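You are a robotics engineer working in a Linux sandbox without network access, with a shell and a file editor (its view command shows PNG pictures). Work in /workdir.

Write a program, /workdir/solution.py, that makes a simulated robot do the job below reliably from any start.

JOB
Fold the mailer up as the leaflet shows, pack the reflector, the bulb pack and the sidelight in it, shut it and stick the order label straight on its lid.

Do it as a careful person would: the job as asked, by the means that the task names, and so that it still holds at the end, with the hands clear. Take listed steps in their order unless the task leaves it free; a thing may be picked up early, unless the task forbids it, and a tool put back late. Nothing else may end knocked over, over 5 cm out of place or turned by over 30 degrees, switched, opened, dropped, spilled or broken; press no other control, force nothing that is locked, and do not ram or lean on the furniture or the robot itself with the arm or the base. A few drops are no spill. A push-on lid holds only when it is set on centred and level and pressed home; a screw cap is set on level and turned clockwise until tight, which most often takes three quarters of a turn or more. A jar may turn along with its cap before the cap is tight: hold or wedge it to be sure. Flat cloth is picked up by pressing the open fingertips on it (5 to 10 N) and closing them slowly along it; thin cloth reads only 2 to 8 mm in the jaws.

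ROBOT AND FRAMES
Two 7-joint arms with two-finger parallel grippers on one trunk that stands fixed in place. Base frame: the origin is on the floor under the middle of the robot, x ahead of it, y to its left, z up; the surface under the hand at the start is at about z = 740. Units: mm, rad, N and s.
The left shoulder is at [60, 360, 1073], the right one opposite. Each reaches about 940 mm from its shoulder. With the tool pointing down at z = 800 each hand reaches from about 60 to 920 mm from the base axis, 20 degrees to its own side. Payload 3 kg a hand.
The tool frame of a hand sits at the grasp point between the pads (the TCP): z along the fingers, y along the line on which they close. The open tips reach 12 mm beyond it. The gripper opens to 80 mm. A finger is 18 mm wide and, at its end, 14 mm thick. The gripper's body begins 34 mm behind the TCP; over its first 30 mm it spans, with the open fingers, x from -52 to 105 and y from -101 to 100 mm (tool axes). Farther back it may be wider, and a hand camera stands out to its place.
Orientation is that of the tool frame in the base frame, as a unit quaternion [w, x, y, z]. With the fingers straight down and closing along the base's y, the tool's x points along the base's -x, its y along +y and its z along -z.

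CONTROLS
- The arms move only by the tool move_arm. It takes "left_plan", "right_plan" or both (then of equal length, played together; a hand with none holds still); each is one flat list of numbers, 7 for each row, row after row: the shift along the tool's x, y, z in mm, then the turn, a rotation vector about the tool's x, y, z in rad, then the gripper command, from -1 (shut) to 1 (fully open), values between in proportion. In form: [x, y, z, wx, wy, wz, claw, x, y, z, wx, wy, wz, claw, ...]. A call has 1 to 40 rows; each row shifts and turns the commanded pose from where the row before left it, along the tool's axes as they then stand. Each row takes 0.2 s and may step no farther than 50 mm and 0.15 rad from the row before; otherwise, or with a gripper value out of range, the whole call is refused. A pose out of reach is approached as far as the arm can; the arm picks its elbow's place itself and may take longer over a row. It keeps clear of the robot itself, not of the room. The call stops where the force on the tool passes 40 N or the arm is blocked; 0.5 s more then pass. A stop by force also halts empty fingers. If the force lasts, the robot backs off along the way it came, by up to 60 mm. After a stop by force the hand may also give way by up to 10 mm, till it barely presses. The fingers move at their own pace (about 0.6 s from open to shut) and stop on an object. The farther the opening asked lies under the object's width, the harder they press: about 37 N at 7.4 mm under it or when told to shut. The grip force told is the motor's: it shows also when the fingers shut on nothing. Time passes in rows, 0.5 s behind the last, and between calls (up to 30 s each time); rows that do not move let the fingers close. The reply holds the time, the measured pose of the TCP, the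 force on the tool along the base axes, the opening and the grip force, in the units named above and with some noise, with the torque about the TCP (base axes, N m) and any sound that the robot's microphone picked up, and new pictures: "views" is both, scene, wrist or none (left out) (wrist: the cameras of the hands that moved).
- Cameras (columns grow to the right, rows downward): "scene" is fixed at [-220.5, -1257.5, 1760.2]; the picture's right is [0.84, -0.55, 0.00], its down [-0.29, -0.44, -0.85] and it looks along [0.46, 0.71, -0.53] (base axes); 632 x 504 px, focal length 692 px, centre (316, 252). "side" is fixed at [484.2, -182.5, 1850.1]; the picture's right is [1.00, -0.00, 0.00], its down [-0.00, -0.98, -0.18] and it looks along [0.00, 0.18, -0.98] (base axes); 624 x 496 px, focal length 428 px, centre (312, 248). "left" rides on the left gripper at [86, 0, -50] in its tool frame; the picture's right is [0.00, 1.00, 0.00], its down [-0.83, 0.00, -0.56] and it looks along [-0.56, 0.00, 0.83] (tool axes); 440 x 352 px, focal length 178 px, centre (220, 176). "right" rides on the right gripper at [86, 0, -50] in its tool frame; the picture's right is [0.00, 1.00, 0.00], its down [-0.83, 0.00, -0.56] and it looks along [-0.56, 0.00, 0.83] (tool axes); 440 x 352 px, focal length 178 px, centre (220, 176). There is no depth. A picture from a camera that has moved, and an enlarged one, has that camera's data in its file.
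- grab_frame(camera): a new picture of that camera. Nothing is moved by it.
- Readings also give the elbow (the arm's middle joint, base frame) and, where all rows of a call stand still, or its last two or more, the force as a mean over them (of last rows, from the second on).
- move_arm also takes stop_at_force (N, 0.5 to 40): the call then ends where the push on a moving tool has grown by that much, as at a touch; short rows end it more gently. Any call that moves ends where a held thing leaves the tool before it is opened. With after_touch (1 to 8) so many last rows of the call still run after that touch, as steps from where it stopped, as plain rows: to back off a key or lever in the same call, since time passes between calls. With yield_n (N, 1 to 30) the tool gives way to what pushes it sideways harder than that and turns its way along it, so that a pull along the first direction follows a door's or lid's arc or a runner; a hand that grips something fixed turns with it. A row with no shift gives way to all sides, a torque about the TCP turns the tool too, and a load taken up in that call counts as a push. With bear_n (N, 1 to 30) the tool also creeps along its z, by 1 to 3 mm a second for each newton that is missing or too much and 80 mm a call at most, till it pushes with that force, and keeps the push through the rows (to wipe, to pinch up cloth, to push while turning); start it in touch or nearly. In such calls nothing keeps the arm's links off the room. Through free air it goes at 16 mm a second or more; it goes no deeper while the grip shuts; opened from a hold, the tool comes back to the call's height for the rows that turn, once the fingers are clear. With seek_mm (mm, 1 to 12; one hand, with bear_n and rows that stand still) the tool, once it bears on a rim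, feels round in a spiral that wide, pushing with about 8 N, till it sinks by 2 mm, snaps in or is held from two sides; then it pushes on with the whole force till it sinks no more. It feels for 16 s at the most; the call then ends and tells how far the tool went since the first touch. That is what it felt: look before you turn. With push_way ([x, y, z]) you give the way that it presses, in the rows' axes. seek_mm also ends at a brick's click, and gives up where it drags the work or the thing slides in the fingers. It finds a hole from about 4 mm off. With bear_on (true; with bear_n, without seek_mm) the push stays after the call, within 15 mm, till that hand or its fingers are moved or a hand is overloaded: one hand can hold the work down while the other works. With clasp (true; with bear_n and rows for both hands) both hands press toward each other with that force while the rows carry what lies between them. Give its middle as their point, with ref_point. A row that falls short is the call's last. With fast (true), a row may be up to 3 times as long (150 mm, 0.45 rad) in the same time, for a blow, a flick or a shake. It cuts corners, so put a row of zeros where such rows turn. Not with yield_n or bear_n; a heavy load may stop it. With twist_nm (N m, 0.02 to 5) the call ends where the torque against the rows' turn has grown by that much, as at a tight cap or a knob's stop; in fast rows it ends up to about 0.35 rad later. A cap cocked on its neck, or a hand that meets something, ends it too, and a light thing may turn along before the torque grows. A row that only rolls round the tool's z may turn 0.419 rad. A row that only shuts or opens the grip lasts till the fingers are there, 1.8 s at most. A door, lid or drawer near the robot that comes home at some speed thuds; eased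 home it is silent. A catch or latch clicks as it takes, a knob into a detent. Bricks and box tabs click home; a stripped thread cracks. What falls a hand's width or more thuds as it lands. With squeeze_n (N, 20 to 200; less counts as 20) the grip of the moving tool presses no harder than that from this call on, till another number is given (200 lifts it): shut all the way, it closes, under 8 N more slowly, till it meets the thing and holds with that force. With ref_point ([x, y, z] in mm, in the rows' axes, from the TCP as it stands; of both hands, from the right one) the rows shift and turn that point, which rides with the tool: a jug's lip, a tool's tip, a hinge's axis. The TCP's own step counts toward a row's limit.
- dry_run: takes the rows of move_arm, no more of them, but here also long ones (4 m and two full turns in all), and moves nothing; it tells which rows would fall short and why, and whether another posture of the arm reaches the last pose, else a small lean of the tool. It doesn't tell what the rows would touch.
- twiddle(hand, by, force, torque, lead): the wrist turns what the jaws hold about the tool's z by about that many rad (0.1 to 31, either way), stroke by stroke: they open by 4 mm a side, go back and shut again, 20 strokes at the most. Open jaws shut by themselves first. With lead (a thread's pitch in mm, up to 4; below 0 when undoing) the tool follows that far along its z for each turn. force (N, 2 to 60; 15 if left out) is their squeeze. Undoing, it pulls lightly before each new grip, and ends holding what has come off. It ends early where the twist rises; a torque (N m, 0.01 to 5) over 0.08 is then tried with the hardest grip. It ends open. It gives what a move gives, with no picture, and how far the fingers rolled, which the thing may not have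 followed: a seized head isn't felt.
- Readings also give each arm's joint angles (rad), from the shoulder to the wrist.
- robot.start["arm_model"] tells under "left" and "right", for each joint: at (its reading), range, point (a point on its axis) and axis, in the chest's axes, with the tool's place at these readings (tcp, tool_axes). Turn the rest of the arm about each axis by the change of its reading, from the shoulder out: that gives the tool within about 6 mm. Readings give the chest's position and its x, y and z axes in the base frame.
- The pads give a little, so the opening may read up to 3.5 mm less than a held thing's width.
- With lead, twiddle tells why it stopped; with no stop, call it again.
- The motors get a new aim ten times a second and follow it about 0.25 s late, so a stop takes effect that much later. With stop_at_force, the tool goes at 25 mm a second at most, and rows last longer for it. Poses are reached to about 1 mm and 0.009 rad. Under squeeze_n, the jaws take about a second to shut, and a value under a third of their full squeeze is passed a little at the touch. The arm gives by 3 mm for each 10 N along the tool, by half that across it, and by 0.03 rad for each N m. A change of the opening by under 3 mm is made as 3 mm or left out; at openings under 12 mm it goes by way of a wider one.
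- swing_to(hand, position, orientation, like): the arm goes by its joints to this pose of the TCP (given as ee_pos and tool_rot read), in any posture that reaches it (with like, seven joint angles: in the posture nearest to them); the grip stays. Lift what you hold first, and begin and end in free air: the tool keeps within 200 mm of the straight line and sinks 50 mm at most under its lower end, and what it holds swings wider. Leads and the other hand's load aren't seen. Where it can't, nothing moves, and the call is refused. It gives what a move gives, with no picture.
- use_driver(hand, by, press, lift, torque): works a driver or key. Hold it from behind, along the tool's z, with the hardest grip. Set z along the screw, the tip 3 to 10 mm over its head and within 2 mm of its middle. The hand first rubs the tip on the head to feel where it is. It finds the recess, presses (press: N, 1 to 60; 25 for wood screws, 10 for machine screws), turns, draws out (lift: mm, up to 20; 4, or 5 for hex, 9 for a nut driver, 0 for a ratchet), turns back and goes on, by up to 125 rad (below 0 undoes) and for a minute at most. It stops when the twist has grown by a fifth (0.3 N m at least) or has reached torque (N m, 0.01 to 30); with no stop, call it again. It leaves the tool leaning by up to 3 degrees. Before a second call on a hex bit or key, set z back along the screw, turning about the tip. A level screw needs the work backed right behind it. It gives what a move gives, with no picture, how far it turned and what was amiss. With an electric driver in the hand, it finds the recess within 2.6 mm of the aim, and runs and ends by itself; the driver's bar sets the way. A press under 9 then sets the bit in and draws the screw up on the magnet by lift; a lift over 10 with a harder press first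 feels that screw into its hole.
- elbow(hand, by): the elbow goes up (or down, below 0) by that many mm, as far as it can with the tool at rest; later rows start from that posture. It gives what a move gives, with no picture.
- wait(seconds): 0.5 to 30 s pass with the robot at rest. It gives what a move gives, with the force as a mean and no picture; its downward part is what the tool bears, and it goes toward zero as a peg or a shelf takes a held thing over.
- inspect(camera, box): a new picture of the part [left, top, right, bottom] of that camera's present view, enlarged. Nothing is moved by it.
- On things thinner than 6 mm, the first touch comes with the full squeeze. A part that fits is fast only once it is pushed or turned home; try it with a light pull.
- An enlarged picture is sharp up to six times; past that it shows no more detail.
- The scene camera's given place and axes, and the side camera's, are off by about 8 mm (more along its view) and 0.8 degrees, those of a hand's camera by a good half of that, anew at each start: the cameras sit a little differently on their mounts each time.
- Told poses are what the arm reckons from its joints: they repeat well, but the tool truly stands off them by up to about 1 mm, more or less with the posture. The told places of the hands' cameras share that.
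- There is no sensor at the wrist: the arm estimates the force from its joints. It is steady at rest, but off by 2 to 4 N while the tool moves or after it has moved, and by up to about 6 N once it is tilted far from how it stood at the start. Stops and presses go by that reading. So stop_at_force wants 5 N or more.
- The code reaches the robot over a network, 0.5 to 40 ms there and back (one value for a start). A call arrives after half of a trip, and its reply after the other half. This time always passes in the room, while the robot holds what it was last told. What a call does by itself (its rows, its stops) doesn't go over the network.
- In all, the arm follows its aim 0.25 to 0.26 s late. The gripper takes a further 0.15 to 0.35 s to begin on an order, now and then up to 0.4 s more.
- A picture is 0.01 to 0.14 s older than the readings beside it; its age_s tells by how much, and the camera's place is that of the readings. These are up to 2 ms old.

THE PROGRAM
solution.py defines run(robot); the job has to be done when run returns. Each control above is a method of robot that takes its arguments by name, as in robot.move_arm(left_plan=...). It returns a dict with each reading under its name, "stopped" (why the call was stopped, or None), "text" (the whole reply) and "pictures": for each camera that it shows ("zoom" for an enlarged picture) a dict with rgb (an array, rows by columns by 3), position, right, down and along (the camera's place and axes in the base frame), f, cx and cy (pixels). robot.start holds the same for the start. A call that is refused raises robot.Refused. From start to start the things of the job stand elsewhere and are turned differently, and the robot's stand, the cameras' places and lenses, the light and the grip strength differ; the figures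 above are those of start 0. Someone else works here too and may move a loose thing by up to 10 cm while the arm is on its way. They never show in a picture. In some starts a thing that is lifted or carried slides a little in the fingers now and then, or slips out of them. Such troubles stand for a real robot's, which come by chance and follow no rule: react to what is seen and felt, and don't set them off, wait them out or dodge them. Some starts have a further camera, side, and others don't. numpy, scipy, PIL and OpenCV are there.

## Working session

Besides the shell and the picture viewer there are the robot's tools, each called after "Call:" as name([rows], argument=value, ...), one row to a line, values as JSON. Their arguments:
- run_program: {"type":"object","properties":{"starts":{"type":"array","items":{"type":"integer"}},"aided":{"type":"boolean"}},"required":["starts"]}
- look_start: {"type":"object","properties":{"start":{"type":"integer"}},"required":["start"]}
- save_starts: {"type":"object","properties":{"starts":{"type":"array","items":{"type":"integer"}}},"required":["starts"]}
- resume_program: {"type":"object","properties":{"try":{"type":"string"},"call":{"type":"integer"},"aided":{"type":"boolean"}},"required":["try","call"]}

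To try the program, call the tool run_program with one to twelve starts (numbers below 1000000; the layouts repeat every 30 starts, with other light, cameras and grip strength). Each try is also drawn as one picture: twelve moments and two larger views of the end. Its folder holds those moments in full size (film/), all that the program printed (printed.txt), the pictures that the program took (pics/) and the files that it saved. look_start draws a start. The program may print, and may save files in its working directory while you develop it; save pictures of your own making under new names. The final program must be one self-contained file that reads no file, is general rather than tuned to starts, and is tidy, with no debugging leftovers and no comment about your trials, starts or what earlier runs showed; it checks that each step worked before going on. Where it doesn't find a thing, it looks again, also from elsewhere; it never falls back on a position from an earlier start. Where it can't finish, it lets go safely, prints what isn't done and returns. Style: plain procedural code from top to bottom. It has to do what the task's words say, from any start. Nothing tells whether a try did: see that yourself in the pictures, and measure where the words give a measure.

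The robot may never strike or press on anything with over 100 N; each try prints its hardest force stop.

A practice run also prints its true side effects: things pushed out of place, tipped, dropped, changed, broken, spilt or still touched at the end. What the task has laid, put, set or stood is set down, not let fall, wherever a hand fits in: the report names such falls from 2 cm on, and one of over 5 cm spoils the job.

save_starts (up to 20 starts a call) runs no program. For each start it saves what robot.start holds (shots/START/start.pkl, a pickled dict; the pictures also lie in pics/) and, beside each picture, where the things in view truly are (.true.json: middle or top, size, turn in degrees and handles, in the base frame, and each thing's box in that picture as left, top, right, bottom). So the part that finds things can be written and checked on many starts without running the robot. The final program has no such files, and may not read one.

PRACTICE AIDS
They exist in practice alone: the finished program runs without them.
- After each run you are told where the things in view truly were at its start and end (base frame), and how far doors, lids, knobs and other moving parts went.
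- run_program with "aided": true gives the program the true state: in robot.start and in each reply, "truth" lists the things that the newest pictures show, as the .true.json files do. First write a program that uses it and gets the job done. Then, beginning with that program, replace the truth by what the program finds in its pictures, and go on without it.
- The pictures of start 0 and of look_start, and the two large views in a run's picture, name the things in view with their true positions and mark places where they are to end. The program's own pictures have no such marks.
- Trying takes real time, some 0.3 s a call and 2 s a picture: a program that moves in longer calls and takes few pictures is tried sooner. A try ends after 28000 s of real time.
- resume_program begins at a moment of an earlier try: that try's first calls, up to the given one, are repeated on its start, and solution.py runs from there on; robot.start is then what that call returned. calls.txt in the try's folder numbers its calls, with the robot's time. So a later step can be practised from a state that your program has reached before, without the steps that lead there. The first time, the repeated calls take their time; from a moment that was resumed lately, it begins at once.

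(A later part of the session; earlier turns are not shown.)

```bash
cd /workdir && cat src/look.py src/move_things.py; cat tmp/brief.sh tmp/show.sh res.sh
```

```text
def look_from(poses):
    """Takes the hands to their poses, high over the work, and returns their views."""
    move_both({hand: way_over(hand, pose, pose[0][2] - S['table']) + [pose] for hand, pose in poses.items()})
    return [snapshot(hand) for hand in poses]


def look_around(hands=HANDS, rise=0.0):
    views = []
    for x, y, z, camera, lean in ((560, 440, 350, 90, 12), (560, 180, 320, 90, 0), (690, 190, 320, 20, 0),
                                  (580, 170, 320, 180, 0), (400, 170, 320, 180, 0)):
        views += look_from({hand: (vec(x - rise, SIDE[hand] * y - 40, S['table'] + z + rise),
                                   attitude(SIDE[hand] * camera, lean, -90 * SIDE[hand]), 80) for hand in hands})
    return views


def survey():
    """Finds the blank, the goods, the label, the leaflet and the table's edges, and how the cameras sit."""
    for rise in (0, 40):
        views = look_around(rise=rise)
        blank, quality = find_blank(views)
        log('blank', blank, quality)  # DEV
        if quality < 0.6:
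            continue
        S['mailer'] = calibrate(views, blank)
        S['leaflet'] = find_leaflet(views)
        found = {name: find_good(views, name) for name in GOODS}
        found['label'] = find_label(views[1:4:2])
        places = np.array([place for place, _ in found.values()])
        S['near'] = max(table_edge(views, 0, places[:, 0].min() - 30, -1, (-700, 450)), S['leaflet'].min() - 560)
        S['end'] = table_edge(views, 1, max(places[:, 1].max() + 30, 380), 1, (S['near'] + 20, S['near'] + 450))
        log(S['mailer'], S['mount'], 'near', S['near'], 'end', S['end'], 'far', S['leaflet'].min(), found)  # DEV
        if min(quality for _, quality in found.values()) > 0.2:
            S['goods'] = {name: found[name][0] for name in GOODS}
            S['label'] = refine(views[1:2], 'label', edges_of(LABEL, (LABEL_HEIGHT,) * 2), found['label'][0])[0]
            return
    raise Trouble('not all things of the job were found')


def mailer_outline():
    """What the mailer covers of the table as far as it is folded, and those of its edges that have a sure place."""
    folded = S['folded']
    outline, edges = BLANK.copy(), edges_of(BLANK)
    box = edges_of(rounded(179.4, 105, 0.1), (0.5, 65))
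    parts = {'front wall': (0, -1), 'back wall': (0, 1), 'left wall': (-1, 0), 'right wall': (1, 0)}
    for part, out in parts.items():
        limit = 89.7 if out[0] else 53.3
        if part in folded:
            outline -= np.maximum(outline @ out - limit, 0)[:, None] * out
            edges = edges[edges[:, :2] @ out < limit + 0.5]
            if part != 'back wall' or 'lid' in folded:
                edges = np.r_[edges, box[box[:, 2:4] @ out > 0.9]]
    return outline, edges


def look_at_mailer(hands=HANDS, aside=True):
    """Measures anew where the mailer is, and returns the views."""
    outline, edges = mailer_outline()
    for attempt in range(3):
        x, y = placed(MIDDLE * ('back wall' not in S['folded']), S['mailer'])
        views = look_from({hand: (vec(max(x - 100, 380), y + 150 * SIDE[hand], S['table'] + 280 + 30 * attempt), attitude(180), 80) for hand in hands})
        place, share = refine(views, 'card', edges, S['mailer'])
        if share < 0.5:
            guess = match(votes_of(views, 'card', 3), outline, S['mailer'][2] + np.arange(-40, 41, 4), 4)[0]
            place, share = max((place, share), refine(views, 'card', edges, guess, (16, 8, 4, 2)), key=lambda fit: fit[1])
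        log(f"  look#{S['n']}", place.round(1), 'moved', (place - S['mailer']).round(1), round(share, 2), true_error(place))  # DEV
        if share > 0.3:
            S['mailer'] = place
            if aside:
                rest(*hands)
            return views
    raise Trouble('the mailer was not found')


def is_bare(views, xs, ys, zs, side=1):
    """Is there no card at these points of the mailer's frame?"""
    points = np.array([[on_mailer((x, y, z), np.eye(3), 0, (0, 0, 0), side)[0] for x in xs for y in ys for z in zs]])
    bare = np.any([likeness('card', sample(view['rgb'], project(view, points))) < 0.4 for view in views], 0)
    log('  bare', xs, ys, zs, side, bare.mean().round(2))  # DEV
    return bool(bare.mean() > 0.6)


def over_good(hand, place, z, opening):
    """The grip across a thing that lies at `place`; the hand leans a little at the limits of its reach."""
    out = place[:2] - SHOULDER[hand]
    lean = (np.clip(np.linalg.norm(out), 325, 772) - np.linalg.norm(out)) / 4.3
    R = attitude(wrap(place[2], 150 * SIDE[hand], 180), lean, heading(out))
    return lifted(placed((8, 0), (*place[:2], heading(R[:, 0]))), z + 5) - 12 * R[:, 2], R, opening


def hand_for(place):
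    return 'left' if np.linalg.norm(place[:2] - SHOULDER['left']) > 295 and place[1] > -150 else 'right'


def good_edges(name, z=0.0):
    return edges_of(rounded(*GOODS[name]), vec(*GOOD_SIDES[name]) + z, 2.5)


def search_good(hand, name):
    x, y, _ = S['goods'][name]
    for camera, height in ((180, 250), (100, 300)):
        views = look_from({hand: (vec(np.clip(x, 420, 720), min(y, 380), S['table'] + height), attitude(camera * SIDE[hand]), 80)})
        place, quality = find_good(views, name)
        log('  search', name, place, quality)  # DEV
        if quality > 0.4:
            return refine(views, name, good_edges(name), place)[0]
    place, quality = find_good(look_around([hand]), name)
    if quality < 0.3:
        raise Trouble(f'the {name} was not found')
    return place


def take_good(hand, name):
    """Looks at the thing from close by and grips it; False if it isn't in the fingers then."""
    place, breadth = S['goods'][name], GOODS[name][1]
    hover = over_good(hand, place, 65, 80)
    travel(hand, hover, 110)
    order('wait', seconds=0.5)
    seen, share = refine([snapshot(hand)], name, good_edges(name), place, (14, 6, 3))
    log(f"  {name}#{S['n']}", seen.round(1), (seen - place).round(1), round(share, 2))  # DEV
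    S['goods'][name] = seen if share > 0.45 else search_good(hand, name)
    if share <= 0.45 or np.linalg.norm(seen[:2] - place[:2]) > 15:
        return False
    try:
        move(hand, [over_good(hand, seen, z, breadth + 25) for z in (50, 30, 15, 6, 0)])
        grip(hand, 0)
    except Trouble:
        move(hand, [shifted(S['aim'][hand], (0, 0, 50))])
    log('   width', width(hand))  # DEV
    if holds(hand, name):
        return True
    grip(hand, 80)
    return False


def holds(hand, name):
    return abs(width(hand) - GOODS[name][1]) < 6


def sits_well(hand, name):
    """Is the thing still in the fingers as it was taken?"""
    view, (p, R) = snapshot(hand), measured(hand)
    upright = attitude(0) @ R.T
    view.update(position=upright @ (view['position'] - p) + vec(0, 0, S['table'] + 17), axes=upright @ view['axes'])
    place, share = refine([view], name, good_edges(name), (-8, 0, 0), (24, 10, 4))
    log(f"   in hand#{S['n']}", name, place.round(1), round(share, 2), width(hand))  # DEV
    return bool(holds(hand, name) and share > 0.3 and abs(place[0] + 7) < 4.5 and abs(place[2]) < 5)


def set_down(hand, name, spot):
    """Carries the thing low over the table to `spot` and lets go of it there; searches for it if it has slipped out."""
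    move(hand, way_over(hand, over_good(hand, spot, 19, 0), 36), step=30)
    S['goods'][name] = spot
    if holds(hand, name):
        worked(move, hand, [over_good(hand, spot, 0.5, 0)], step=6, jolts=0)
        grip(hand, GOODS[name][1] + 25)
    else:
        S['goods'][name] = search_good(hand, name)


def put_aside(name):
    hand = hand_for(S['goods'][name])
    if hand == 'right':
        travel('left', (vec(430, 640, S['table'] + 300), attitude(180), 80), 300)
    others = [place[:2] for other_name, place in S['goods'].items() if other_name != name]
    spot = vec(*parking_place(S['goods'][name][:2], others, {hand, 'left'}), 0)
    if take_good(hand, name):
        set_down(hand, name, spot)
    if hand == 'right':
        rest('right')


def clear_the_way():
    """Puts aside those of the goods that the folding would touch."""
    for _ in range(12):
        names = [name for name, place in S['goods'].items() if in_the_way(place[:2]) or hand_for(place) == 'right']
        if not names:
            return
        put_aside(max(names, key=lambda name: S['goods'][name][1]))
    raise Trouble('the goods could not be put aside')


def lay_crosswise():
    """Slides and turns the flat blank between both hands, stroke by stroke, till its front faces the robot's right."""
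    for _ in range(14):
        look_at_mailer(aside=False)
        S['mailer'][2] = yaw = wrap(S['mailer'][2])
        if abs(yaw) < 4 and np.abs(S['mailer'][:2] - S['crosswise'][:2]).max() < 8:
            rest(*HANDS)
            return True
        stroke = next_stroke(yaw) or next_stroke(yaw - 360 * np.sign(yaw))
        if not stroke:
            raise Trouble('there is no room to turn the blank')
        clasp, places = stroke
        log('stroke', clasp, places[0].round(), places[-1].round())  # DEV

        def hands_at(steps):
            return {hand: [clasp_poses(place, clasp, gap, table[hand] + z)[hand] for place, gap, z in steps] for hand in HANDS}

        travel_both(clasp_poses(places[0], clasp, 7, 10), 120)
        table = feel_table(clasp_poses(places[0], clasp, 7, 0))
        move_both(hands_at([(places[0], 6, 1.7), (places[0], 0, 1.7)]), step=2.5)
        halves = [place for a, b in zip(places, places[1:]) for place in ((a + b) / 2, b)]
        worked(move_both, hands_at([(place, 0, 1.7) for place in halves + places[-1:]]), jolts=0)
        S['mailer'] = min(halves + places, key=lambda place: np.linalg.norm(clasp_poses(place, clasp, 0, 0)['left'][0] - S['aim']['left'][0]))
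        apart = S['aim']['left'][0] - S['aim']['right'][0]
        out = vec(*apart[:2], 0) / np.linalg.norm(apart)
        move_both({hand: [shifted(S['aim'][hand], out * gap * SIDE[hand] + (0, 0, z)) for gap, z in ((2, 0.3), (5, 1.5), (7, 8), (7, 90))]
                   for hand in HANDS})
    return False
# brief logs of the latest run: sh tmp/brief.sh [extra regex] [start]
k=$(ls /workdir/runs | tail -1 | cut -d_ -f1)
for d in /workdir/runs/${k}_start${2:-*}; do echo "== $d"; grep -E "TROUBLE|False|unwind|stopped|reach|thud|search${1:+|$1}" $d/log.txt | sed 's/stopped in row/STOP/; s/the force on the tool passed its limit/force/; s/; the commanded p.*//; s/out of reach, approached as far as the arm can/OOR/; s/array//g; s/np.float64//g' | cut -c1-${W:-170}; done
# stage logs of the latest run from a marker on: sh tmp/show.sh [width] [from-regex] [start]
k=$(ls /workdir/runs | tail -1 | cut -d_ -f1)
for d in /workdir/runs/${k}_start${3:-*}; do echo "== $d"; awk -v m="${2:-SAVE crosswise}" '$0~m{p=1} p' $d/log.txt | grep -v "drift\|SAVE\|table \[\|^  bare.* 1.0$" | awk '!/^#/ || /stopped|reach|click|thud/ || ($0~/ F / && ($(NF-1)^2+$(NF-2)^2+$(NF-3)^2>330))' | cut -c1-${1:-150}; done
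# sh res.sh run_folder n  <<< body   : builds solution.py that resumes from that state
python3 - "$1" "$2" <<'P' > /tmp/head.py
import sys, glob, base64, zlib
f = glob.glob(f'/workdir/runs/{sys.argv[1]}/**/state_{sys.argv[2]}.pkl', recursive=True)[0]
print('\n\nSTATE =', repr(base64.b64encode(zlib.compress(open(f, 'rb').read()))))
print('''
def run(robot):
    import pickle, base64, zlib
    begin(robot); aided, aim = S['aided'], S['aim']
    S.update(pickle.loads(zlib.decompress(base64.b64decode(STATE)))); S['aided'] = aided; S['quiet'] = 1
    S['cams'] = {}
    for c in ('side', 'scene'):
        try:
            S['cams'][c] = robot.grab_frame(camera=c)['pictures'][c]; S['n'] += 1
            break
        except robot.Refused:
            pass
    try:
        body()
    except Trouble as e:
        log('TROUBLE', e); print(e)


def stages(first, last=99):
    for name, stage, *args in STAGES[first:last + 1]:
        ok = stage(*args); log('STAGE', name, ok); angles(); save(name)
        if not ok: break


def body():''')
P
cat /tmp/head.py > /workdir/src/main.py; cat >> /workdir/src/main.py; sh /workdir/mk.sh
```

Call:
run_program(starts=[0,1,2,3,4,6], aided=true)

```text
start 0: the program ran to its end; ended at 818 s after 448 calls; force stops 0; side effects: none; picture: runs/075_start0/film.png
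truly, at the start (base frame, mm): mailer middle [680.0, -102.0, 741.0], turned 58.0 degrees; reflector middle [828.0, 241.0, 748.0], turned -78.0 degrees; mailer inside top [676.0, -99.0, 743.0], turned 58.0 degrees; bulb pack middle [605.0, 161.0, 748.0], turned 3.0 degrees; sidelight middle [576.0, 297.0, 748.0], turned 163.0 degrees; order label middle [521.0, -353.0, 816.0], turned -121.0 degrees; mailer right lid wing middle [593.0, 70.0, 741.0], turned to 0.0 degrees (shut 90.0, open 0.0); mailer right back ear middle [667.0, 33.0, 741.0], turned to 0.0 degrees (shut 90.0, open 0.0); mailer right inner wall middle [779.0, 59.0, 741.0], turned to -0.0 degrees (shut 90.0, open 0.0); label feeder middle [567.0, -380.0, 777.0], turned -121.0 degrees; mailer left back ear middle [554.0, -150.0, 741.0], turned to 0.0 degrees (shut 90.0, open 0.0); mailer left inner wall middle [580.0, -262.0, 741.0], turned to -0.0 degrees (shut 90.0, open 0.0); mailer right wall top middle [761.0, 30.0, 741.0], turned to -0.0 degrees (shut 90.0, open 0.0); mailer left wall top middle [598.0, -233.0, 741.0], turned to -0.0 degrees (shut 90.0, open 0.0); mailer left lid wing middle [487.0, -100.0, 741.0], turned to 0.0 degrees (shut 90.0, open 0.0); mailer tuck flap middle [474.0, 26.0, 741.0], turned to -0.0 degrees (shut 90.0, open 0.0)
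truly, at the end (base frame, mm): order label middle [570.0, 80.0, 804.0], turned -88.0 degrees; label feeder middle [567.0, -380.0, 777.0], turned -121.0 degrees; mailer left wall top middle [567.0, 187.0, 804.0], turned to 94.8 degrees (shut 90.0, open 0.0); mailer right wall top middle [570.0, 17.0, 804.0], turned to 94.0 degrees (shut 90.0, open 0.0); mailer left outer wall middle [567.0, 191.0, 773.0], turned to 89.6 degrees (shut 90.0, open 0.0); mailer right outer wall middle [570.0, 14.0, 773.0], turned to 89.6 degrees (shut 90.0, open 0.0); mailer right lid wing middle [571.0, 25.0, 779.0], turned to 89.1 degrees (shut 90.0, open 0.0); mailer left lid wing middle [569.0, 178.0, 780.0], turned to 92.9 degrees (shut 90.0, open 0.0); mailer left inner wall middle [567.0, 183.0, 773.0], turned to 84.5 degrees (shut 90.0, open 0.0); mailer right inner wall middle [570.0, 21.0, 773.0], turned to 85.3 degrees (shut 90.0, open 0.0); mailer lid middle [569.0, 102.0, 803.0], turned to 91.2 degrees (shut 90.0, open 0.0); mailer front wall middle [517.0, 101.0, 773.0], turned to 89.3 degrees (shut 90.0, open 0.0)
truly, parts that move: mailer right lid wing turns from 90 (shut) to 0 (open) degrees: 0 at the start, -1 to 150.1 on the way, 89.1 at the end; mailer right back ear turns from 90 (shut) to 0 (open) degrees: 0 at the start, -6.6 to 138.8 on the way, 89.4 at the end; mailer right inner wall turns from 90 (shut) to 0 (open) degrees: -0 at the start, -0 to 117.6 on the way, 85.3 at the end; mailer left back ear turns from 90 (shut) to 0 (open) degrees: 0 at the start, -6.6 to 137.5 on the way, 89.5 at the end; mailer left inner wall turns from 90 (shut) to 0 (open) degrees: -0 at the start, -0 to 119.3 on the way, 84.5 at the end; mailer right wall top turns from 90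 (shut) to 0 (open) degrees: -0 at the start, -0 to 98.2 on the way, 94 at the end; mailer left wall top turns from 90 (shut) to 0 (open) degrees: -0 at the start, -0.4 to 97.6 on the way, 94.8 at the end; mailer left lid wing turns from 90 (shut) to 0 (open) degrees: 0 at the start, -0.9 to 156.1 on the way, 92.9 at the end

start 1: the program ran to its end; ended at 70 s after 43 calls; force stops 0; side effects: none; picture: runs/075_start1/film.png
truly, at the start (base frame, mm): mailer middle [425.0, -123.0, 741.0], turned -122.0 degrees; reflector middle [487.0, 207.0, 748.0], turned 76.0 degrees; mailer inside top [428.0, -125.0, 743.0], turned -122.0 degrees; bulb pack middle [380.0, 181.0, 748.0], turned 72.0 degrees; sidelight middle [638.0, 94.0, 748.0], turned 61.0 degrees; order label middle [385.0, -580.0, 816.0], turned -52.0 degrees; mailer right lid wing middle [510.0, -295.0, 741.0], turned to 0.0 degrees (shut 90.0, open 0.0); mailer right back ear middle [436.0, -257.0, 741.0], turned to 0.0 degrees (shut 90.0, open 0.0); mailer right wall top middle [342.0, -253.0, 741.0], turned to -0.0 degrees (shut 90.0, open 0.0); mailer right outer wall middle [361.0, -224.0, 741.0], turned to -0.0 degrees (shut 90.0, open 0.0); mailer right inner wall middle [324.0, -282.0, 741.0], turned to -0.0 degrees (shut 90.0, open 0.0); mailer lid middle [564.0, -211.0, 741.0], turned to -0.0 degrees (shut 90.0, open 0.0); mailer back wall middle [495.0, -167.0, 741.0], turned to -0.0 degrees (shut 90.0, open 0.0); mailer tuck flap middle [629.0, -252.0, 741.0], turned to -0.0 degrees (shut 90.0, open 0.0); label feeder middle [427.0, -547.0, 777.0], turned -52.0 degrees; mailer right front ear middle [298.0, -170.0, 741.0], turned to -0.0 degrees (shut 90.0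, open 0.0)
truly, at the end (base frame, mm): mailer middle [425.0, -123.0, 741.0], turned -122.0 degrees; reflector middle [611.0, 271.0, 748.0], turned 180.0 degrees; mailer inside top [428.0, -125.0, 743.0], turned -122.0 degrees; bulb pack middle [386.0, 270.0, 748.0], turned 180.0 degrees; sidelight middle [618.0, 36.0, 748.0], turned 59.0 degrees; order label middle [385.0, -580.0, 816.0], turned -52.0 degrees; mailer left inner wall middle [526.0, 37.0, 741.0], turned to -0.0 degrees (shut 90.0, open 0.0); mailer left wall top middle [508.0, 8.0, 741.0], turned to -0.0 degrees (shut 90.0, open 0.0); mailer left back ear middle [551.0, -76.0, 741.0], turned to 0.0 degrees (shut 90.0, open 0.0); mailer left outer wall middle [489.0, -21.0, 741.0], turned to -0.0 degrees (shut 90.0, open 0.0); mailer left lid wing middle [617.0, -126.0, 741.0], turned to 0.0 degrees (shut 90.0, open 0.0); mailer left front ear middle [414.0, 12.0, 741.0], turned to -0.0 degrees (shut 90.0, open 0.0); leaflet middle [842.0, -49.0, 873.0], turned -84.0 degrees; mailer back wall middle [495.0, -167.0, 741.0], turned to -0.0 degrees (shut 90.0, open 0.0); mailer lid middle [564.0, -211.0, 741.0], turned to -0.0 degrees (shut 90.0, open 0.0); mailer front wall middle [355.0, -78.0, 741.0], turned to 0.0 degrees (shut 90.0, open 0.0)
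truly, parts that move: mailer right lid wing turns from 90 (shut) to 0 (open) degrees: 0 at the start, 0 to 0 on the way, 0 at the end; mailer right back ear turns from 90 (shut) to 0 (open) degrees: 0 at the start, 0 to 0 on the way, 0 at the end; mailer right wall top turns from 90 (shut) to 0 (open) degrees: -0 at the start, -0 to -0 on the way, -0 at the end; mailer right outer wall turns from 90 (shut) to 0 (open) degrees: -0 at the start, -0 to -0 on the way, -0 at the end; mailer right inner wall turns from 90 (shut) to 0 (open) degrees: -0 at the start, -0 to -0 on the way, -0 at the end; mailer lid turns from 90 (shut) to 0 (open) degrees: -0 at the start, -0 to -0 on the way, -0 at the end; mailer back wall turns from 90 (shut) to 0 (open) degrees: -0 at the start, -0 to -0 on the way, -0 at the end; mailer tuck flap turns from 90 (shut) to 0 (open) degrees: -0 at the start, -0 to -0 on the way, -0 at the end
<lambda>: a pose is out of reach

start 2: the program ran to its end; ended at 527 s after 241 calls; force stops 4, the hardest at 47 N; side effects: none; picture: runs/075_start2/film.png
truly, at the start (base frame, mm): mailer middle [535.0, -46.0, 741.0], turned 162.0 degrees; reflector middle [494.0, 191.0, 748.0], turned 9.0 degrees; mailer inside top [534.0, -50.0, 743.0], turned 162.0 degrees; bulb pack middle [643.0, 165.0, 748.0], turned 16.0 degrees; sidelight middle [467.0, 394.0, 748.0], turned -1.0 degrees; order label middle [614.0, -418.0, 816.0], turned -87.0 degrees; mailer left lid wing middle [579.0, -233.0, 741.0], turned to 0.0 degrees (shut 90.0, open 0.0); mailer lid middle [484.0, -203.0, 741.0], turned to -0.0 degrees (shut 90.0, open 0.0); mailer tuck flap middle [460.0, -276.0, 741.0], turned to -0.0 degrees (shut 90.0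, open 0.0); mailer left back ear middle [612.0, -157.0, 741.0], turned to 0.0 degrees (shut 90.0, open 0.0); label feeder middle [668.0, -416.0, 777.0], turned -87.0 degrees; mailer back wall middle [509.0, -125.0, 741.0], turned to -0.0 degrees (shut 90.0, open 0.0); mailer right lid wing middle [389.0, -172.0, 741.0], turned to 0.0 degrees (shut 90.0, open 0.0); mailer left outer wall middle [649.0, -83.0, 741.0], turned to -0.0 degrees (shut 90.0, open 0.0); mailer left wall top middle [682.0, -94.0, 741.0], turned to -0.0 degrees (shut 90.0, open 0.0); mailer left inner wall middle [714.0, -104.0, 741.0], turned to -0.0 degrees (shut 90.0, open 0.0)
truly, at the end (base frame, mm): mailer middle [488.0, 21.0, 741.0], turned -91.0 degrees; reflector middle [678.0, 300.0, 748.0], turned 0.0 degrees; mailer inside top [492.0, 21.0, 743.0], turned -91.0 degrees; bulb pack middle [783.0, 271.0, 748.0], turned 0.0 degrees; sidelight middle [468.0, 435.0, 748.0], turned -1.0 degrees; order label middle [614.0, -418.0, 816.0], turned -87.0 degrees; mailer left inner wall middle [491.0, 137.0, 825.0], turned to -0.9 degrees (shut 90.0, open 0.0); mailer right lid wing middle [561.0, -81.0, 852.0], turned to 0.0 degrees (shut 90.0, open 0.0); mailer left lid wing middle [566.0, 119.0, 852.0], turned to 0.0 degrees (shut 90.0, open 0.0); mailer left wall top middle [491.0, 148.0, 793.0], turned to 60.4 degrees (shut 90.0, open 0.0); mailer right inner wall middle [483.0, -167.0, 743.0], turned to 0.4 degrees (shut 90.0, open 0.0); label feeder middle [668.0, -416.0, 777.0], turned -87.0 degrees; mailer right wall top middle [484.0, -133.0, 742.0], turned to 0.6 degrees (shut 90.0, open 0.0); mailer left outer wall middle [491.0, 130.0, 766.0], turned to 50.5 degrees (shut 90.0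, open 0.0); mailer right back ear middle [522.0, -68.0, 776.0], turned to 81.0 degrees (shut 90.0, open 0.0); mailer left front ear middle [459.0, 108.0, 773.0], turned to 88.2 degrees (shut 90.0, open 0.0)
truly, parts that move: mailer left lid wing turns from 90 (shut) to 0 (open) degrees: 0 at the start, 0 to 0.1 on the way, 0 at the end; mailer lid turns from 90 (shut) to 0 (open) degrees: -0 at the start, -0 to 10.5 on the way, 0.9 at the end; mailer tuck flap turns from 90 (shut) to 0 (open) degrees: -0 at the start, -0.1 to 47.7 on the way, 24.5 at the end; mailer left back ear turns from 90 (shut) to 0 (open) degrees: 0 at the start, -9.9 to 137.3 on the way, 77.1 at the end; mailer back wall turns from 90 (shut) to 0 (open) degrees: -0 at the start, -0 to 141 on the way, 77.3 at the end; mailer right lid wing turns from 90 (shut) to 0 (open) degrees: 0 at the start, 0 to 0.1 on the way, 0 at the end; mailer left outer wall turns from 90 (shut) to 0 (open) degrees: -0 at the start, -0 to 90.5 on the way, 50.5 at the end; mailer left wall top turns from 90 (shut) to 0 (open) degrees: -0 at the start, -0.4 to 109.4 on the way, 60.4 at the end
side_wall: a pose is out of reach
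side_wall: the arm met something

start 3: the program ran to its end; ended at 844 s after 463 calls; force stops 1, the hardest at 40 N; side effects: none; picture: runs/075_start3/film.png
truly, at the start (base frame, mm): mailer middle [531.0, -278.0, 741.0], turned -17.0 degrees; reflector middle [530.0, 100.0, 748.0], turned -9.0 degrees; mailer inside top [532.0, -274.0, 743.0], turned -17.0 degrees; bulb pack middle [480.0, 286.0, 748.0], turned -55.0 degrees; sidelight middle [605.0, 215.0, 748.0], turned -40.0 degrees; order label middle [497.0, -510.0, 816.0], turned -90.0 degrees; mailer front wall middle [506.0, -357.0, 741.0], turned to 0.0 degrees (shut 90.0, open 0.0); mailer right front ear middle [609.0, -388.0, 741.0], turned to -0.0 degrees (shut 90.0, open 0.0); label feeder middle [551.0, -510.0, 777.0], turned -90.0 degrees; mailer right outer wall middle [646.0, -314.0, 741.0], turned to -0.0 degrees (shut 90.0, open 0.0); mailer left front ear middle [404.0, -324.0, 741.0], turned to -0.0 degrees (shut 90.0, open 0.0); mailer right wall top middle [679.0, -324.0, 741.0], turned to -0.0 degrees (shut 90.0, open 0.0); mailer back wall middle [556.0, -199.0, 741.0], turned to -0.0 degrees (shut 90.0, open 0.0); mailer left outer wall middle [416.0, -242.0, 741.0], turned to -0.0 degrees (shut 90.0, open 0.0); mailer right back ear middle [658.0, -232.0, 741.0], turned to 0.0 degrees (shut 90.0, open 0.0); mailer right inner wall middle [711.0, -334.0, 741.0], turned to -0.0 degrees (shut 90.0, open 0.0)
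truly, at the end (base frame, mm): order label middle [496.0, -13.0, 805.0], turned -88.0 degrees; label feeder middle [551.0, -510.0, 777.0], turned -90.0 degrees; mailer left wall top middle [492.0, 93.0, 804.0], turned to 93.8 degrees (shut 90.0, open 0.0); mailer right wall top middle [494.0, -77.0, 805.0], turned to 89.7 degrees (shut 90.0, open 0.0); mailer left outer wall middle [492.0, 96.0, 773.0], turned to 89.6 degrees (shut 90.0, open 0.0); mailer right outer wall middle [495.0, -81.0, 773.0], turned to 89.6 degrees (shut 90.0, open 0.0); mailer right lid wing middle [495.0, -69.0, 780.0], turned to 89.9 degrees (shut 90.0, open 0.0); mailer left lid wing middle [494.0, 84.0, 780.0], turned to 92.9 degrees (shut 90.0, open 0.0); mailer left inner wall middle [492.0, 89.0, 773.0], turned to 85.6 degrees (shut 90.0, open 0.0); mailer right inner wall middle [494.0, -74.0, 774.0], turned to 89.6 degrees (shut 90.0, open 0.0); mailer lid middle [494.0, 8.0, 803.0], turned to 90.1 degrees (shut 90.0, open 0.0); mailer tuck flap middle [445.0, 7.0, 774.0], turned to 89.5 degrees (shut 90.0, open 0.0); mailer back wall middle [544.0, 8.0, 773.0], turned to 91.0 degrees (shut 90.0, open 0.0); mailer front wall middle [442.0, 7.0, 773.0], turned to 89.3 degrees (shut 90.0, open 0.0)
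truly, parts that move: mailer front wall turns from 90 (shut) to 0 (open) degrees: 0 at the start, -0.2 to 144 on the way, 89.3 at the end; mailer right front ear turns from 90 (shut) to 0 (open) degrees: -0 at the start, -21.1 to 154.3 on the way, 89.4 at the end; mailer right outer wall turns from 90 (shut) to 0 (open) degrees: -0 at the start, -0 to 90.4 on the way, 89.6 at the end; mailer left front ear turns from 90 (shut) to 0 (open) degrees: -0 at the start, -21.1 to 155.9 on the way, 89.4 at the end; mailer right wall top turns from 90 (shut) to 0 (open) degrees: -0 at the start, -0 to 98.1 on the way, 89.7 at the end; mailer back wall turns from 90 (shut) to 0 (open) degrees: -0 at the start, -0 to 141 on the way, 91 at the end; mailer left outer wall turns from 90 (shut) to 0 (open) degrees: -0 at the start, -1.7 to 90.5 on the way, 89.6 at the end; mailer right back ear turns from 90 (shut) to 0 (open) degrees: 0 at the start, -9.9 to 137.2 on the way, 89.4 at the end
move_both: the arm met something

start 4: the program ran to its end; ended at 831 s after 444 calls; force stops 0; side effects: none; picture: runs/075_start4/film.png
truly, at the start (base frame, mm): mailer middle [472.0, 40.0, 741.0], turned -111.0 degrees; reflector middle [532.0, 387.0, 748.0], turned 16.0 degrees; mailer inside top [475.0, 39.0, 743.0], turned -111.0 degrees; bulb pack middle [744.0, 193.0, 748.0], turned 160.0 degrees; sidelight middle [409.0, 261.0, 748.0], turned 97.0 degrees; order label middle [445.0, -419.0, 816.0], turned -70.0 degrees; mailer right lid wing middle [588.0, -113.0, 741.0], turned to 0.0 degrees (shut 90.0, open 0.0); mailer tuck flap middle [697.0, -48.0, 741.0], turned to -0.0 degrees (shut 90.0, open 0.0); mailer lid middle [625.0, -20.0, 741.0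], turned to -0.0 degrees (shut 90.0, open 0.0); mailer left inner wall middle [541.0, 216.0, 741.0], turned to -0.0 degrees (shut 90.0, open 0.0); mailer left wall top middle [528.0, 184.0, 741.0], turned to -0.0 degrees (shut 90.0, open 0.0); mailer right back ear middle [508.0, -90.0, 741.0], turned to 0.0 degrees (shut 90.0, open 0.0); mailer left outer wall middle [516.0, 152.0, 741.0], turned to -0.0 degrees (shut 90.0, open 0.0); mailer left front ear middle [435.0, 170.0, 741.0], turned to -0.0 degrees (shut 90.0, open 0.0); mailer back wall middle [549.0, 10.0, 741.0], turned to -0.0 degrees (shut 90.0, open 0.0); mailer left lid wing middle [661.0, 73.0, 741.0], turned to 0.0 degrees (shut 90.0, open 0.0)
truly, at the end (base frame, mm): order label middle [497.0, 43.0, 804.0], turned -87.0 degrees; label feeder middle [496.0, -400.0, 777.0], turned -70.0 degrees; mailer left wall top middle [493.0, 149.0, 804.0], turned to 93.8 degrees (shut 90.0, open 0.0); mailer right wall top middle [498.0, -22.0, 805.0], turned to 89.5 degrees (shut 90.0, open 0.0); mailer left outer wall middle [493.0, 152.0, 773.0], turned to 89.6 degrees (shut 90.0, open 0.0); mailer right outer wall middle [498.0, -25.0, 773.0], turned to 89.6 degrees (shut 90.0, open 0.0); mailer left lid wing middle [495.0, 140.0, 779.0], turned to 92.2 degrees (shut 90.0, open 0.0); mailer right lid wing middle [499.0, -14.0, 779.0], turned to 89.0 degrees (shut 90.0, open 0.0); mailer left inner wall middle [493.0, 145.0, 773.0], turned to 85.5 degrees (shut 90.0, open 0.0); mailer right inner wall middle [497.0, -18.0, 774.0], turned to 89.8 degrees (shut 90.0, open 0.0); mailer lid middle [496.0, 64.0, 802.0], turned to 91.4 degrees (shut 90.0, open 0.0); mailer front wall middle [444.0, 62.0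, 773.0], turned to 89.3 degrees (shut 90.0, open 0.0); mailer back wall middle [546.0, 65.0, 773.0], turned to 91.1 degrees (shut 90.0, open 0.0)
truly, parts that move: mailer right lid wing turns from 90 (shut) to 0 (open) degrees: 0 at the start, -0.4 to 151.3 on the way, 89 at the end; mailer tuck flap turns from 90 (shut) to 0 (open) degrees: -0 at the start, -0 to 138.2 on the way, 88.1 at the end; mailer lid turns from 90 (shut) to 0 (open) degrees: -0 at the start, -1.4 to 91.5 on the way, 91.4 at the end; mailer left inner wall turns from 90 (shut) to 0 (open) degrees: -0 at the start, -0 to 112.1 on the way, 85.5 at the end; mailer left wall top turns from 90 (shut) to 0 (open) degrees: -0 at the start, -0.3 to 97.9 on the way, 93.8 at the end; mailer right back ear turns from 90 (shut) to 0 (open) degrees: 0 at the start, -8.9 to 139.6 on the way, 89.4 at the end; mailer left outer wall turns from 90 (shut) to 0 (open) degrees: -0 at the start, -0 to 90.5 on the way, 89.6 at the end; mailer left front ear turns from 90 (shut) to 0 (open) degrees: -0 at the start, -23.8 to 154.2 on the way, 89.4 at the end

start 6: the program ran to its end; ended at 839 s after 446 calls; force stops 1, the hardest at 40 N; side effects: none; picture: runs/075_start6/film.png
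truly, at the start (base frame, mm): mailer middle [423.0, -80.0, 741.0], turned -105.0 degrees; reflector middle [368.0, 369.0, 748.0], turned 151.0 degrees; mailer inside top [427.0, -81.0, 743.0], turned -105.0 degrees; bulb pack middle [605.0, 141.0, 748.0], turned -56.0 degrees; sidelight middle [350.0, 199.0, 748.0], turned 51.0 degrees; order label middle [562.0, -411.0, 816.0], turned -88.0 degrees; mailer right back ear middle [474.0, -204.0, 741.0], turned to 0.0 degrees (shut 90.0, open 0.0); mailer right lid wing middle [556.0, -218.0, 741.0], turned to 0.0 degrees (shut 90.0, open 0.0); mailer right wall top middle [383.0, -229.0, 741.0], turned to -0.0 degrees (shut 90.0, open 0.0); mailer right outer wall middle [392.0, -196.0, 741.0], turned to -0.0 degrees (shut 90.0, open 0.0); mailer right inner wall middle [375.0, -262.0, 741.0], turned to -0.0 degrees (shut 90.0, open 0.0); mailer back wall middle [503.0, -101.0, 741.0], turned to -0.0 degrees (shut 90.0, open 0.0); mailer left inner wall middle [471.0, 103.0, 741.0], turned to -0.0 degrees (shut 90.0, open 0.0); mailer lid middle [582.0, -122.0, 741.0], turned to -0.0 degrees (shut 90.0, open 0.0); label feeder middle [616.0, -409.0, 777.0], turned -88.0 degrees; mailer left wall top middle [463.0, 70.0, 741.0], turned to -0.0 degrees (shut 90.0, open 0.0)
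truly, at the end (base frame, mm): mailer middle [500.0, 42.0, 741.0], turned -88.0 degrees; order label middle [502.0, 22.0, 810.0], turned -88.0 degrees; label feeder middle [616.0, -408.0, 777.0], turned -88.0 degrees; mailer right wall top middle [502.0, -43.0, 804.0], turned to 93.7 degrees (shut 90.0, open 0.0); mailer left wall top middle [498.0, 127.0, 804.0], turned to 94.8 degrees (shut 90.0, open 0.0); mailer right lid wing middle [501.0, -35.0, 785.0], turned to 89.2 degrees (shut 90.0, open 0.0); mailer right outer wall middle [503.0, -47.0, 773.0], turned to 89.6 degrees (shut 90.0, open 0.0); mailer left outer wall middle [498.0, 130.0, 773.0], turned to 89.6 degrees (shut 90.0, open 0.0); mailer left lid wing middle [497.0, 118.0, 785.0], turned to 92.6 degrees (shut 90.0, open 0.0); mailer right inner wall middle [502.0, -40.0, 773.0], turned to 85.7 degrees (shut 90.0, open 0.0); mailer left inner wall middle [498.0, 123.0, 773.0], turned to 84.5 degrees (shut 90.0, open 0.0); mailer lid middle [501.0, 42.0, 808.0], turned to 84.9 degrees (shut 90.0, open 0.0); mailer tuck flap middle [451.0, 40.0, 784.0], turned to 94.4 degrees (shut 90.0, open 0.0); mailer front wall middle [448.0, 40.0, 773.0], turned to 89.3 degrees (shut 90.0, open 0.0); mailer back wall middle [551.0, 43.0, 773.0], turned to 91.0 degrees (shut 90.0, open 0.0)
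truly, parts that move: mailer right back ear turns from 90 (shut) to 0 (open) degrees: 0 at the start, -7.6 to 136.9 on the way, 89.5 at the end; mailer right lid wing turns from 90 (shut) to 0 (open) degrees: 0 at the start, 0 to 151.1 on the way, 89.2 at the end; mailer right wall top turns from 90 (shut) to 0 (open) degrees: -0 at the start, -0 to 98.6 on the way, 93.7 at the end; mailer right outer wall turns from 90 (shut) to 0 (open) degrees: -0 at the start, -0 to 90.4 on the way, 89.6 at the end; mailer right inner wall turns from 90 (shut) to 0 (open) degrees: -0 at the start, -0 to 115.8 on the way, 85.7 at the end; mailer back wall turns from 90 (shut) to 0 (open) degrees: -0 at the start, -0 to 139.9 on the way, 91 at the end; mailer left inner wall turns from 90 (shut) to 0 (open) degrees: -0 at the start, -0 to 111.6 on the way, 84.5 at the end; mailer lid turns from 90 (shut) to 0 (open) degrees: -0 at the start, -1.5 to 91.5 on the way, 84.9 at the end
```

```bash
cd /workdir; W=150 sh tmp/brief.sh "label fit|held label|wall width" | grep -v "unwind\|search"; cat src/plan.py
```

```text
== /workdir/runs/075_start0
   wall width 2.6
   wall width 3.0
   wall width 3.0
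   wall width 3.0
   wall width 3.0
#251 t516 r p 86 -6 31 e 1.5 -0.7 -3.6 F 2 -1 0 w18 q 1.4 0.9 -0.8 1.9 0.5 0.7 0.5  right hand OOR: row 1 (row 1: the arm can't take that pose from th
#391 t748 l p -83 -10 75 e -1.1 -0.4 -3.6 F -2 -4 4 w44 STOP 7 (right hand): the held thing left the tool; the commanded 
#391 t748 r p 13 -28 79 e -0.6 -0.0 -0.9 F -0 0 2 w44 STOP 7 (right hand): the held thing left the tool; the commanded 
  held label [0.7 2.  0.3] 0.93
  label fit [-0.1 -1.7  1.8] 0.77
== /workdir/runs/075_start1
#43 t70 l p -231 77 98 e 2.1 0.3 -27.8 F -1 1 1 w80 q 2.9 -0.9 -2.2 1.8 -0.9 1.0 2.1  left hand OOR: row 11 (row 11: joint 1, 7 at its end (1 is at th
TROUBLE <lambda> a pose is out of reach
== /workdir/runs/075_start2
#45 t66 l p 26 -134 0 e 0.1 0.2 -1.5 F -0 1 1 w0 STOP 4 (right hand): force at 40
#45 t66 r p 26 290 1 e 0.1 0.1 -2.0 F 0 1 -0 w10 STOP 4 (right hand): force at 40
   wall width 2.8
   wall width 2.8
   wall width 2.8
   wall width 2.8
#203 t459 l p -77 -8 33 e -6.8 1.3 -4.0 F 1 1 3 w26 q -1.1 -1.6 1.8 2.4 1.9 1.3 -0.4  left hand OOR: row 1 (row 1: the arm would meet the other arm; s
#204 t460 l p -77 -8 33 e -3.4 0.7 -2.5 F 1 1 3 w26 q -1.1 -1.6 1.8 2.4 1.9 1.3 -0.4  left hand OOR: row 1 (row 1: the arm would meet the other arm; s
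#205 t460 l p -77 -8 33 e -3.4 0.7 -2.5 F 1 1 3 w26 q -1.1 -1.6 1.8 2.4 1.9 1.3 -0.4  left hand OOR: row 1 (row 1: the arm would meet the other arm; s
TROUBLE side_wall a pose is out of reach
STAGE the left side wall False
   wall width 2.8
#227 t505 l p -90 -5 87 e 14.6 -0.8 -13.4 F -3 -3 10 w49 STOP 28 (left hand): force at 45
#227 t505 r p 57 -53 44 e -1.9 -0.2 -1.2 F 1 -1 -2 w3 STOP 28 (left hand): force at 45
#228 t506 l p -90 -4 87 e 15.2 -0.9 -12.6 F -2 -1 11 w49 STOP 2 (left hand): force at 44 
#228 t506 r p 58 -53 44 e -3.2 -0.2 -1.3 F 6 -2 -0 w3 STOP 2 (left hand): force at 44 
#229 t507 l p -89 -3 85 e 14.3 -2.4 -11.0 F -3 -1 8 w49 STOP 2 (left hand): force at 47 
#229 t507 r p 60 -52 44 e -5.0 -1.3 -1.1 F 1 -3 -1 w3 STOP 2 (left hand): force at 47 
TROUBLE side_wall the arm met something
STAGE the left side wall False
== /workdir/runs/075_start3
#59 t79 l p -0 299 2 e -22.8 11.0 0.0 F -1 0 -2 w0 STOP 4 (right hand): force at 40
#59 t79 r p 32 -106 7 e 5.8 14.9 -1.6 F 0 1 1 w0 STOP 4 (right hand): force at 40
TROUBLE move_both the arm met something
   wall width 2.8
   wall width 2.8
   wall width 2.8
   wall width 2.8
   wall width 2.8
#269 t545 r p 87 -6 31 e 0.9 -0.1 -3.9 F 1 0 -0 w18 q 1.4 0.6 -0.7 2.3 0.3 0.5 0.6  right hand OOR: row 1 (row 1: the arm can't take that pose from th
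  held label [-0.7  1.6 -0. ] 0.9
  label fit [ 1.9 -1.3  1.3] 0.6
== /workdir/runs/075_start4
   wall width 2.8
   wall width 3.0
   wall width 3.0
   wall width 3.0
   wall width 3.0
#387 t760 l p -83 -9 75 e -1.2 -0.6 -4.6 F -1 1 1 w44 STOP 7 (right hand): the held thing left the tool; the commanded 
#387 t760 r p 12 -28 80 e 0.1 -0.1 -1.7 F -2 3 -1 w44 STOP 7 (right hand): the held thing left the tool; the commanded 
  held label [ 2.4  1.6 -0.2] 0.91
  label fit [-1.  -0.7  1.4] 0.65
== /workdir/runs/075_start6
#47 t73 l p 26 290 1 e -0.1 -0.5 -1.7 F -0 1 1 w0 STOP 4 (right hand): force at 40
#47 t73 r p 27 -133 1 e -0.8 -0.6 -1.7 F 2 3 -0 w10 STOP 4 (right hand): force at 40
   wall width 2.7
   wall width 2.8
   wall width 2.8
   wall width 2.8
   wall width 2.8
#389 t769 l p -83 -9 73 e -1.1 -1.2 -3.4 F -1 2 2 w44 STOP 6 (right hand): the held thing left the tool; the commanded 
#389 t769 r p 12 -28 81 e 0.0 0.3 -1.9 F -1 3 4 w44 STOP 6 (right hand): the held thing left the tool; the commanded 
  held label [-1.2  0.7 -0.4] 0.88
  label fit [ 5.6  0.7 -0.2] 0.49


SHOULDER = {'left': vec(60, 360), 'right': vec(60, -360)}
MIDDLE = vec(0, 41.5)
ENDS = (((26, 269.2), (26, -113.3)), ((131.5, 78), (-131.5, 78)), ((131.5, -76), (-131.5, -76)))
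BROAD, NARROW, LEANING = (90, 0), (0, 5), (0, 22)
CLASPS = [(ends[::way], styles) for styles in ((BROAD, BROAD), (BROAD, LEANING), (NARROW, NARROW), (NARROW, LEANING))
          for ends in ENDS for way in (1, -1)] + [(ENDS[0][::way], (LEANING, LEANING)) for way in (1, -1)]
HAND_SHAPE = np.array([(x, y, z) for x, z in ((-20, -34), (20, -34), (-26, -70), (26, -70)) for y in range(-100, 101, 25)] +
                      [(x, y, z) for x, z in ((-9, 12), (9, 12), (-52, -45), (77, -50), (105, -55)) for y in (-15, 15)])


def in_reach(hand, pose):
    return 318 < np.linalg.norm((pose[0] - 250 * pose[1][:, 2])[:2] - SHOULDER[hand]) < 780


def off_feeder(points):
    """How far the nearest of the points (x, y) stands from the feeder."""
    beyond = np.abs((points - S['label'][:2]) @ rot_z(S['label'][2])[:2, :2] - (0, 42)) - (62, 71)
    return (np.linalg.norm(np.maximum(beyond, 0), axis=1) + np.minimum(beyond.max(1), 0)).min()


def off_leaflet(points):
    return (np.interp(points[:, 1], MAP[0, :, 1], S['leaflet']) - points[:, 0]).min()


def off_line(point, a, b):
    t = np.clip((point - a) @ (b - a) / ((b - a) @ (b - a) + 1e-9), 0, 1)
    return np.linalg.norm(point - a - t * (b - a))


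def choose_places():
    """Where the mailer lies crosswise while its long walls are raised, and where it then stands facing the robot."""
    feeder = placed(FEEDER, S['label'])[:, 1].max()
    x = min(max(S['near'] + 210, 500), S['leaflet'].min() - 242)
    S['crosswise'] = vec(x, max(feeder + 290, -80, 300 - 0.8 * x), 0)
    S['facing'] = vec(min(max(S['near'] + 110, 490), S['leaflet'].min() - 195), max(feeder + 380, 0), -90)


def in_the_way(point, margin=45.0):
    """Would a thing at `point` be touched by the mailer or by the fingers that fold it?"""
    crosswise, facing = S['crosswise'], S['facing']
    lanes = [(placed(MIDDLE, S['mailer']), placed(MIDDLE, crosswise), 265), (crosswise[:2], facing[:2], 235),
             (*placed([(5, 270), (5, 370)], crosswise), 55), (*placed([(-200, -8), (-320, -8)], facing), 35),
             (*placed([(0, 0), (0, 150)], facing), 215)]
    return any(off_line(point, a, b) < half + margin for a, b, half in lanes)


def parking_place(point, others, hands):
    """The free spot nearest to `point` that these hands reach."""
    spots = [vec(x, y) for x in np.arange(S['near'] + 70, S['near'] + 600, 15) for y in np.arange(150, S['end'] - 45, 15)
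             if off_leaflet(vec(x, y) + [(75, -105), (75, 0), (75, 105)]) > 0]
    spots = [p for p in spots if all(335 < np.linalg.norm(p - SHOULDER[hand]) < 765 for hand in hands)
             and all(np.linalg.norm(p - q) > 108 for q in others)]
    for p in sorted(spots, key=lambda p: np.linalg.norm(p - point)):
        if len(hands) > 1 or not in_the_way(p, 52):
            return p
    raise Trouble('there is no free spot to put the goods aside')


def clasp_poses(place, clasp, gap, z):
    """The shut fingers of each hand at their end of the blank, `gap` away from it."""
    ends, poses = placed(clasp[0], place), {}
    for hand, end, far_end, (turn, lean) in zip(HANDS, ends, ends[::-1], clasp[1]):
        out = (end - far_end) / np.linalg.norm(end - far_end)
        R = attitude(heading(out) + turn * SIDE[hand], lean, heading(-out))
        face = vec(-9 * cos(turn), -13.5 * sin(turn) * SIDE[hand], 12)
        poses[hand] = (lifted(end + (gap + 2.5 * sin(lean)) * out, z) - R @ face, R, 0)
    return poses


def slant(place, clasp):
    return abs(wrap(heading(np.subtract(*placed(clasp[0], place))) - 90))


def clasp_is_clear(place, clasp):
    if slant(place, clasp) > 54 or placed(clasp[0], place)[:, 0].min() < S['near'] + 20:
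        return False
    for hand, pose in clasp_poses(place, clasp, 4, 0).items():
        shape = HAND_SHAPE @ pose[1].T + pose[0] - vec(0, 0, S['table'])
        if (not in_reach(hand, pose) or off_feeder(shape[shape[:, 2] < LABEL_HEIGHT + 9, :2]) < 10
                or off_leaflet(shape[:, :2] - 0.5 * shape[:, 2:] * (1, 0)) < 10):
            return False
    return True


def next_stroke(yaw):
    """The first of the fewest strokes that turn the blank back by `yaw` and lay it crosswise: its clasp and its places."""
    start, target = placed(MIDDLE, S['mailer']), placed(MIDDLE, S['crosswise'])
    shifts, turns = int(np.linalg.norm(target - start) / 15) + 1, int(abs(yaw) / 4.5) + 1
    outline = edges_of(BLANK, spacing=12)[:, :2]
    room = np.minimum((14, 8), vec(off_feeder(placed(outline, S['mailer'])), off_leaflet(placed(outline, S['mailer']))) - 2)

    def place(i, j):
        angle = yaw * (1 - j / turns)
        return vec(*(start + (target - start) * i / shifts - placed(MIDDLE, (0, 0, angle))), angle)

    queue, done = [(0.0, ((0, 0, k),)) for k in range(len(CLASPS))], set()
    while queue:
        cost, path = heapq.heappop(queue)
        i, j, k = path[-1]
        if path[-1] in done or not (0 <= i <= shifts + 3 and -5 <= j <= turns):
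            continue
        done.add(path[-1])
        card = placed(outline, place(i, j))
        if not clasp_is_clear(place(i, j), CLASPS[k]) or off_feeder(card) < room[0] or off_leaflet(card) < room[1]:
            continue
        if (i, j) == (shifts, turns):
            count = [node[2] == path[0][2] for node in path + ((0, 0, None),)].index(False)
            return CLASPS[path[0][2]], [place(*node[:2]) for node in path[:count]]
        awkward = 1 + (slant(place(i, j), CLASPS[k]) / 45) ** 4 + k / 20
        for di, dj in ((1, 1), (1, 0), (0, 1), (1, -1), (-1, 1), (-1, 0), (0, -1)):
            heapq.heappush(queue, (cost + awkward * np.hypot(di, dj), path + ((i + di, j + dj, k),)))
        for other_clasp in range(len(CLASPS)):
            heapq.heappush(queue, (cost + 60, path + ((i, j, other_clasp),)))
    return None
```

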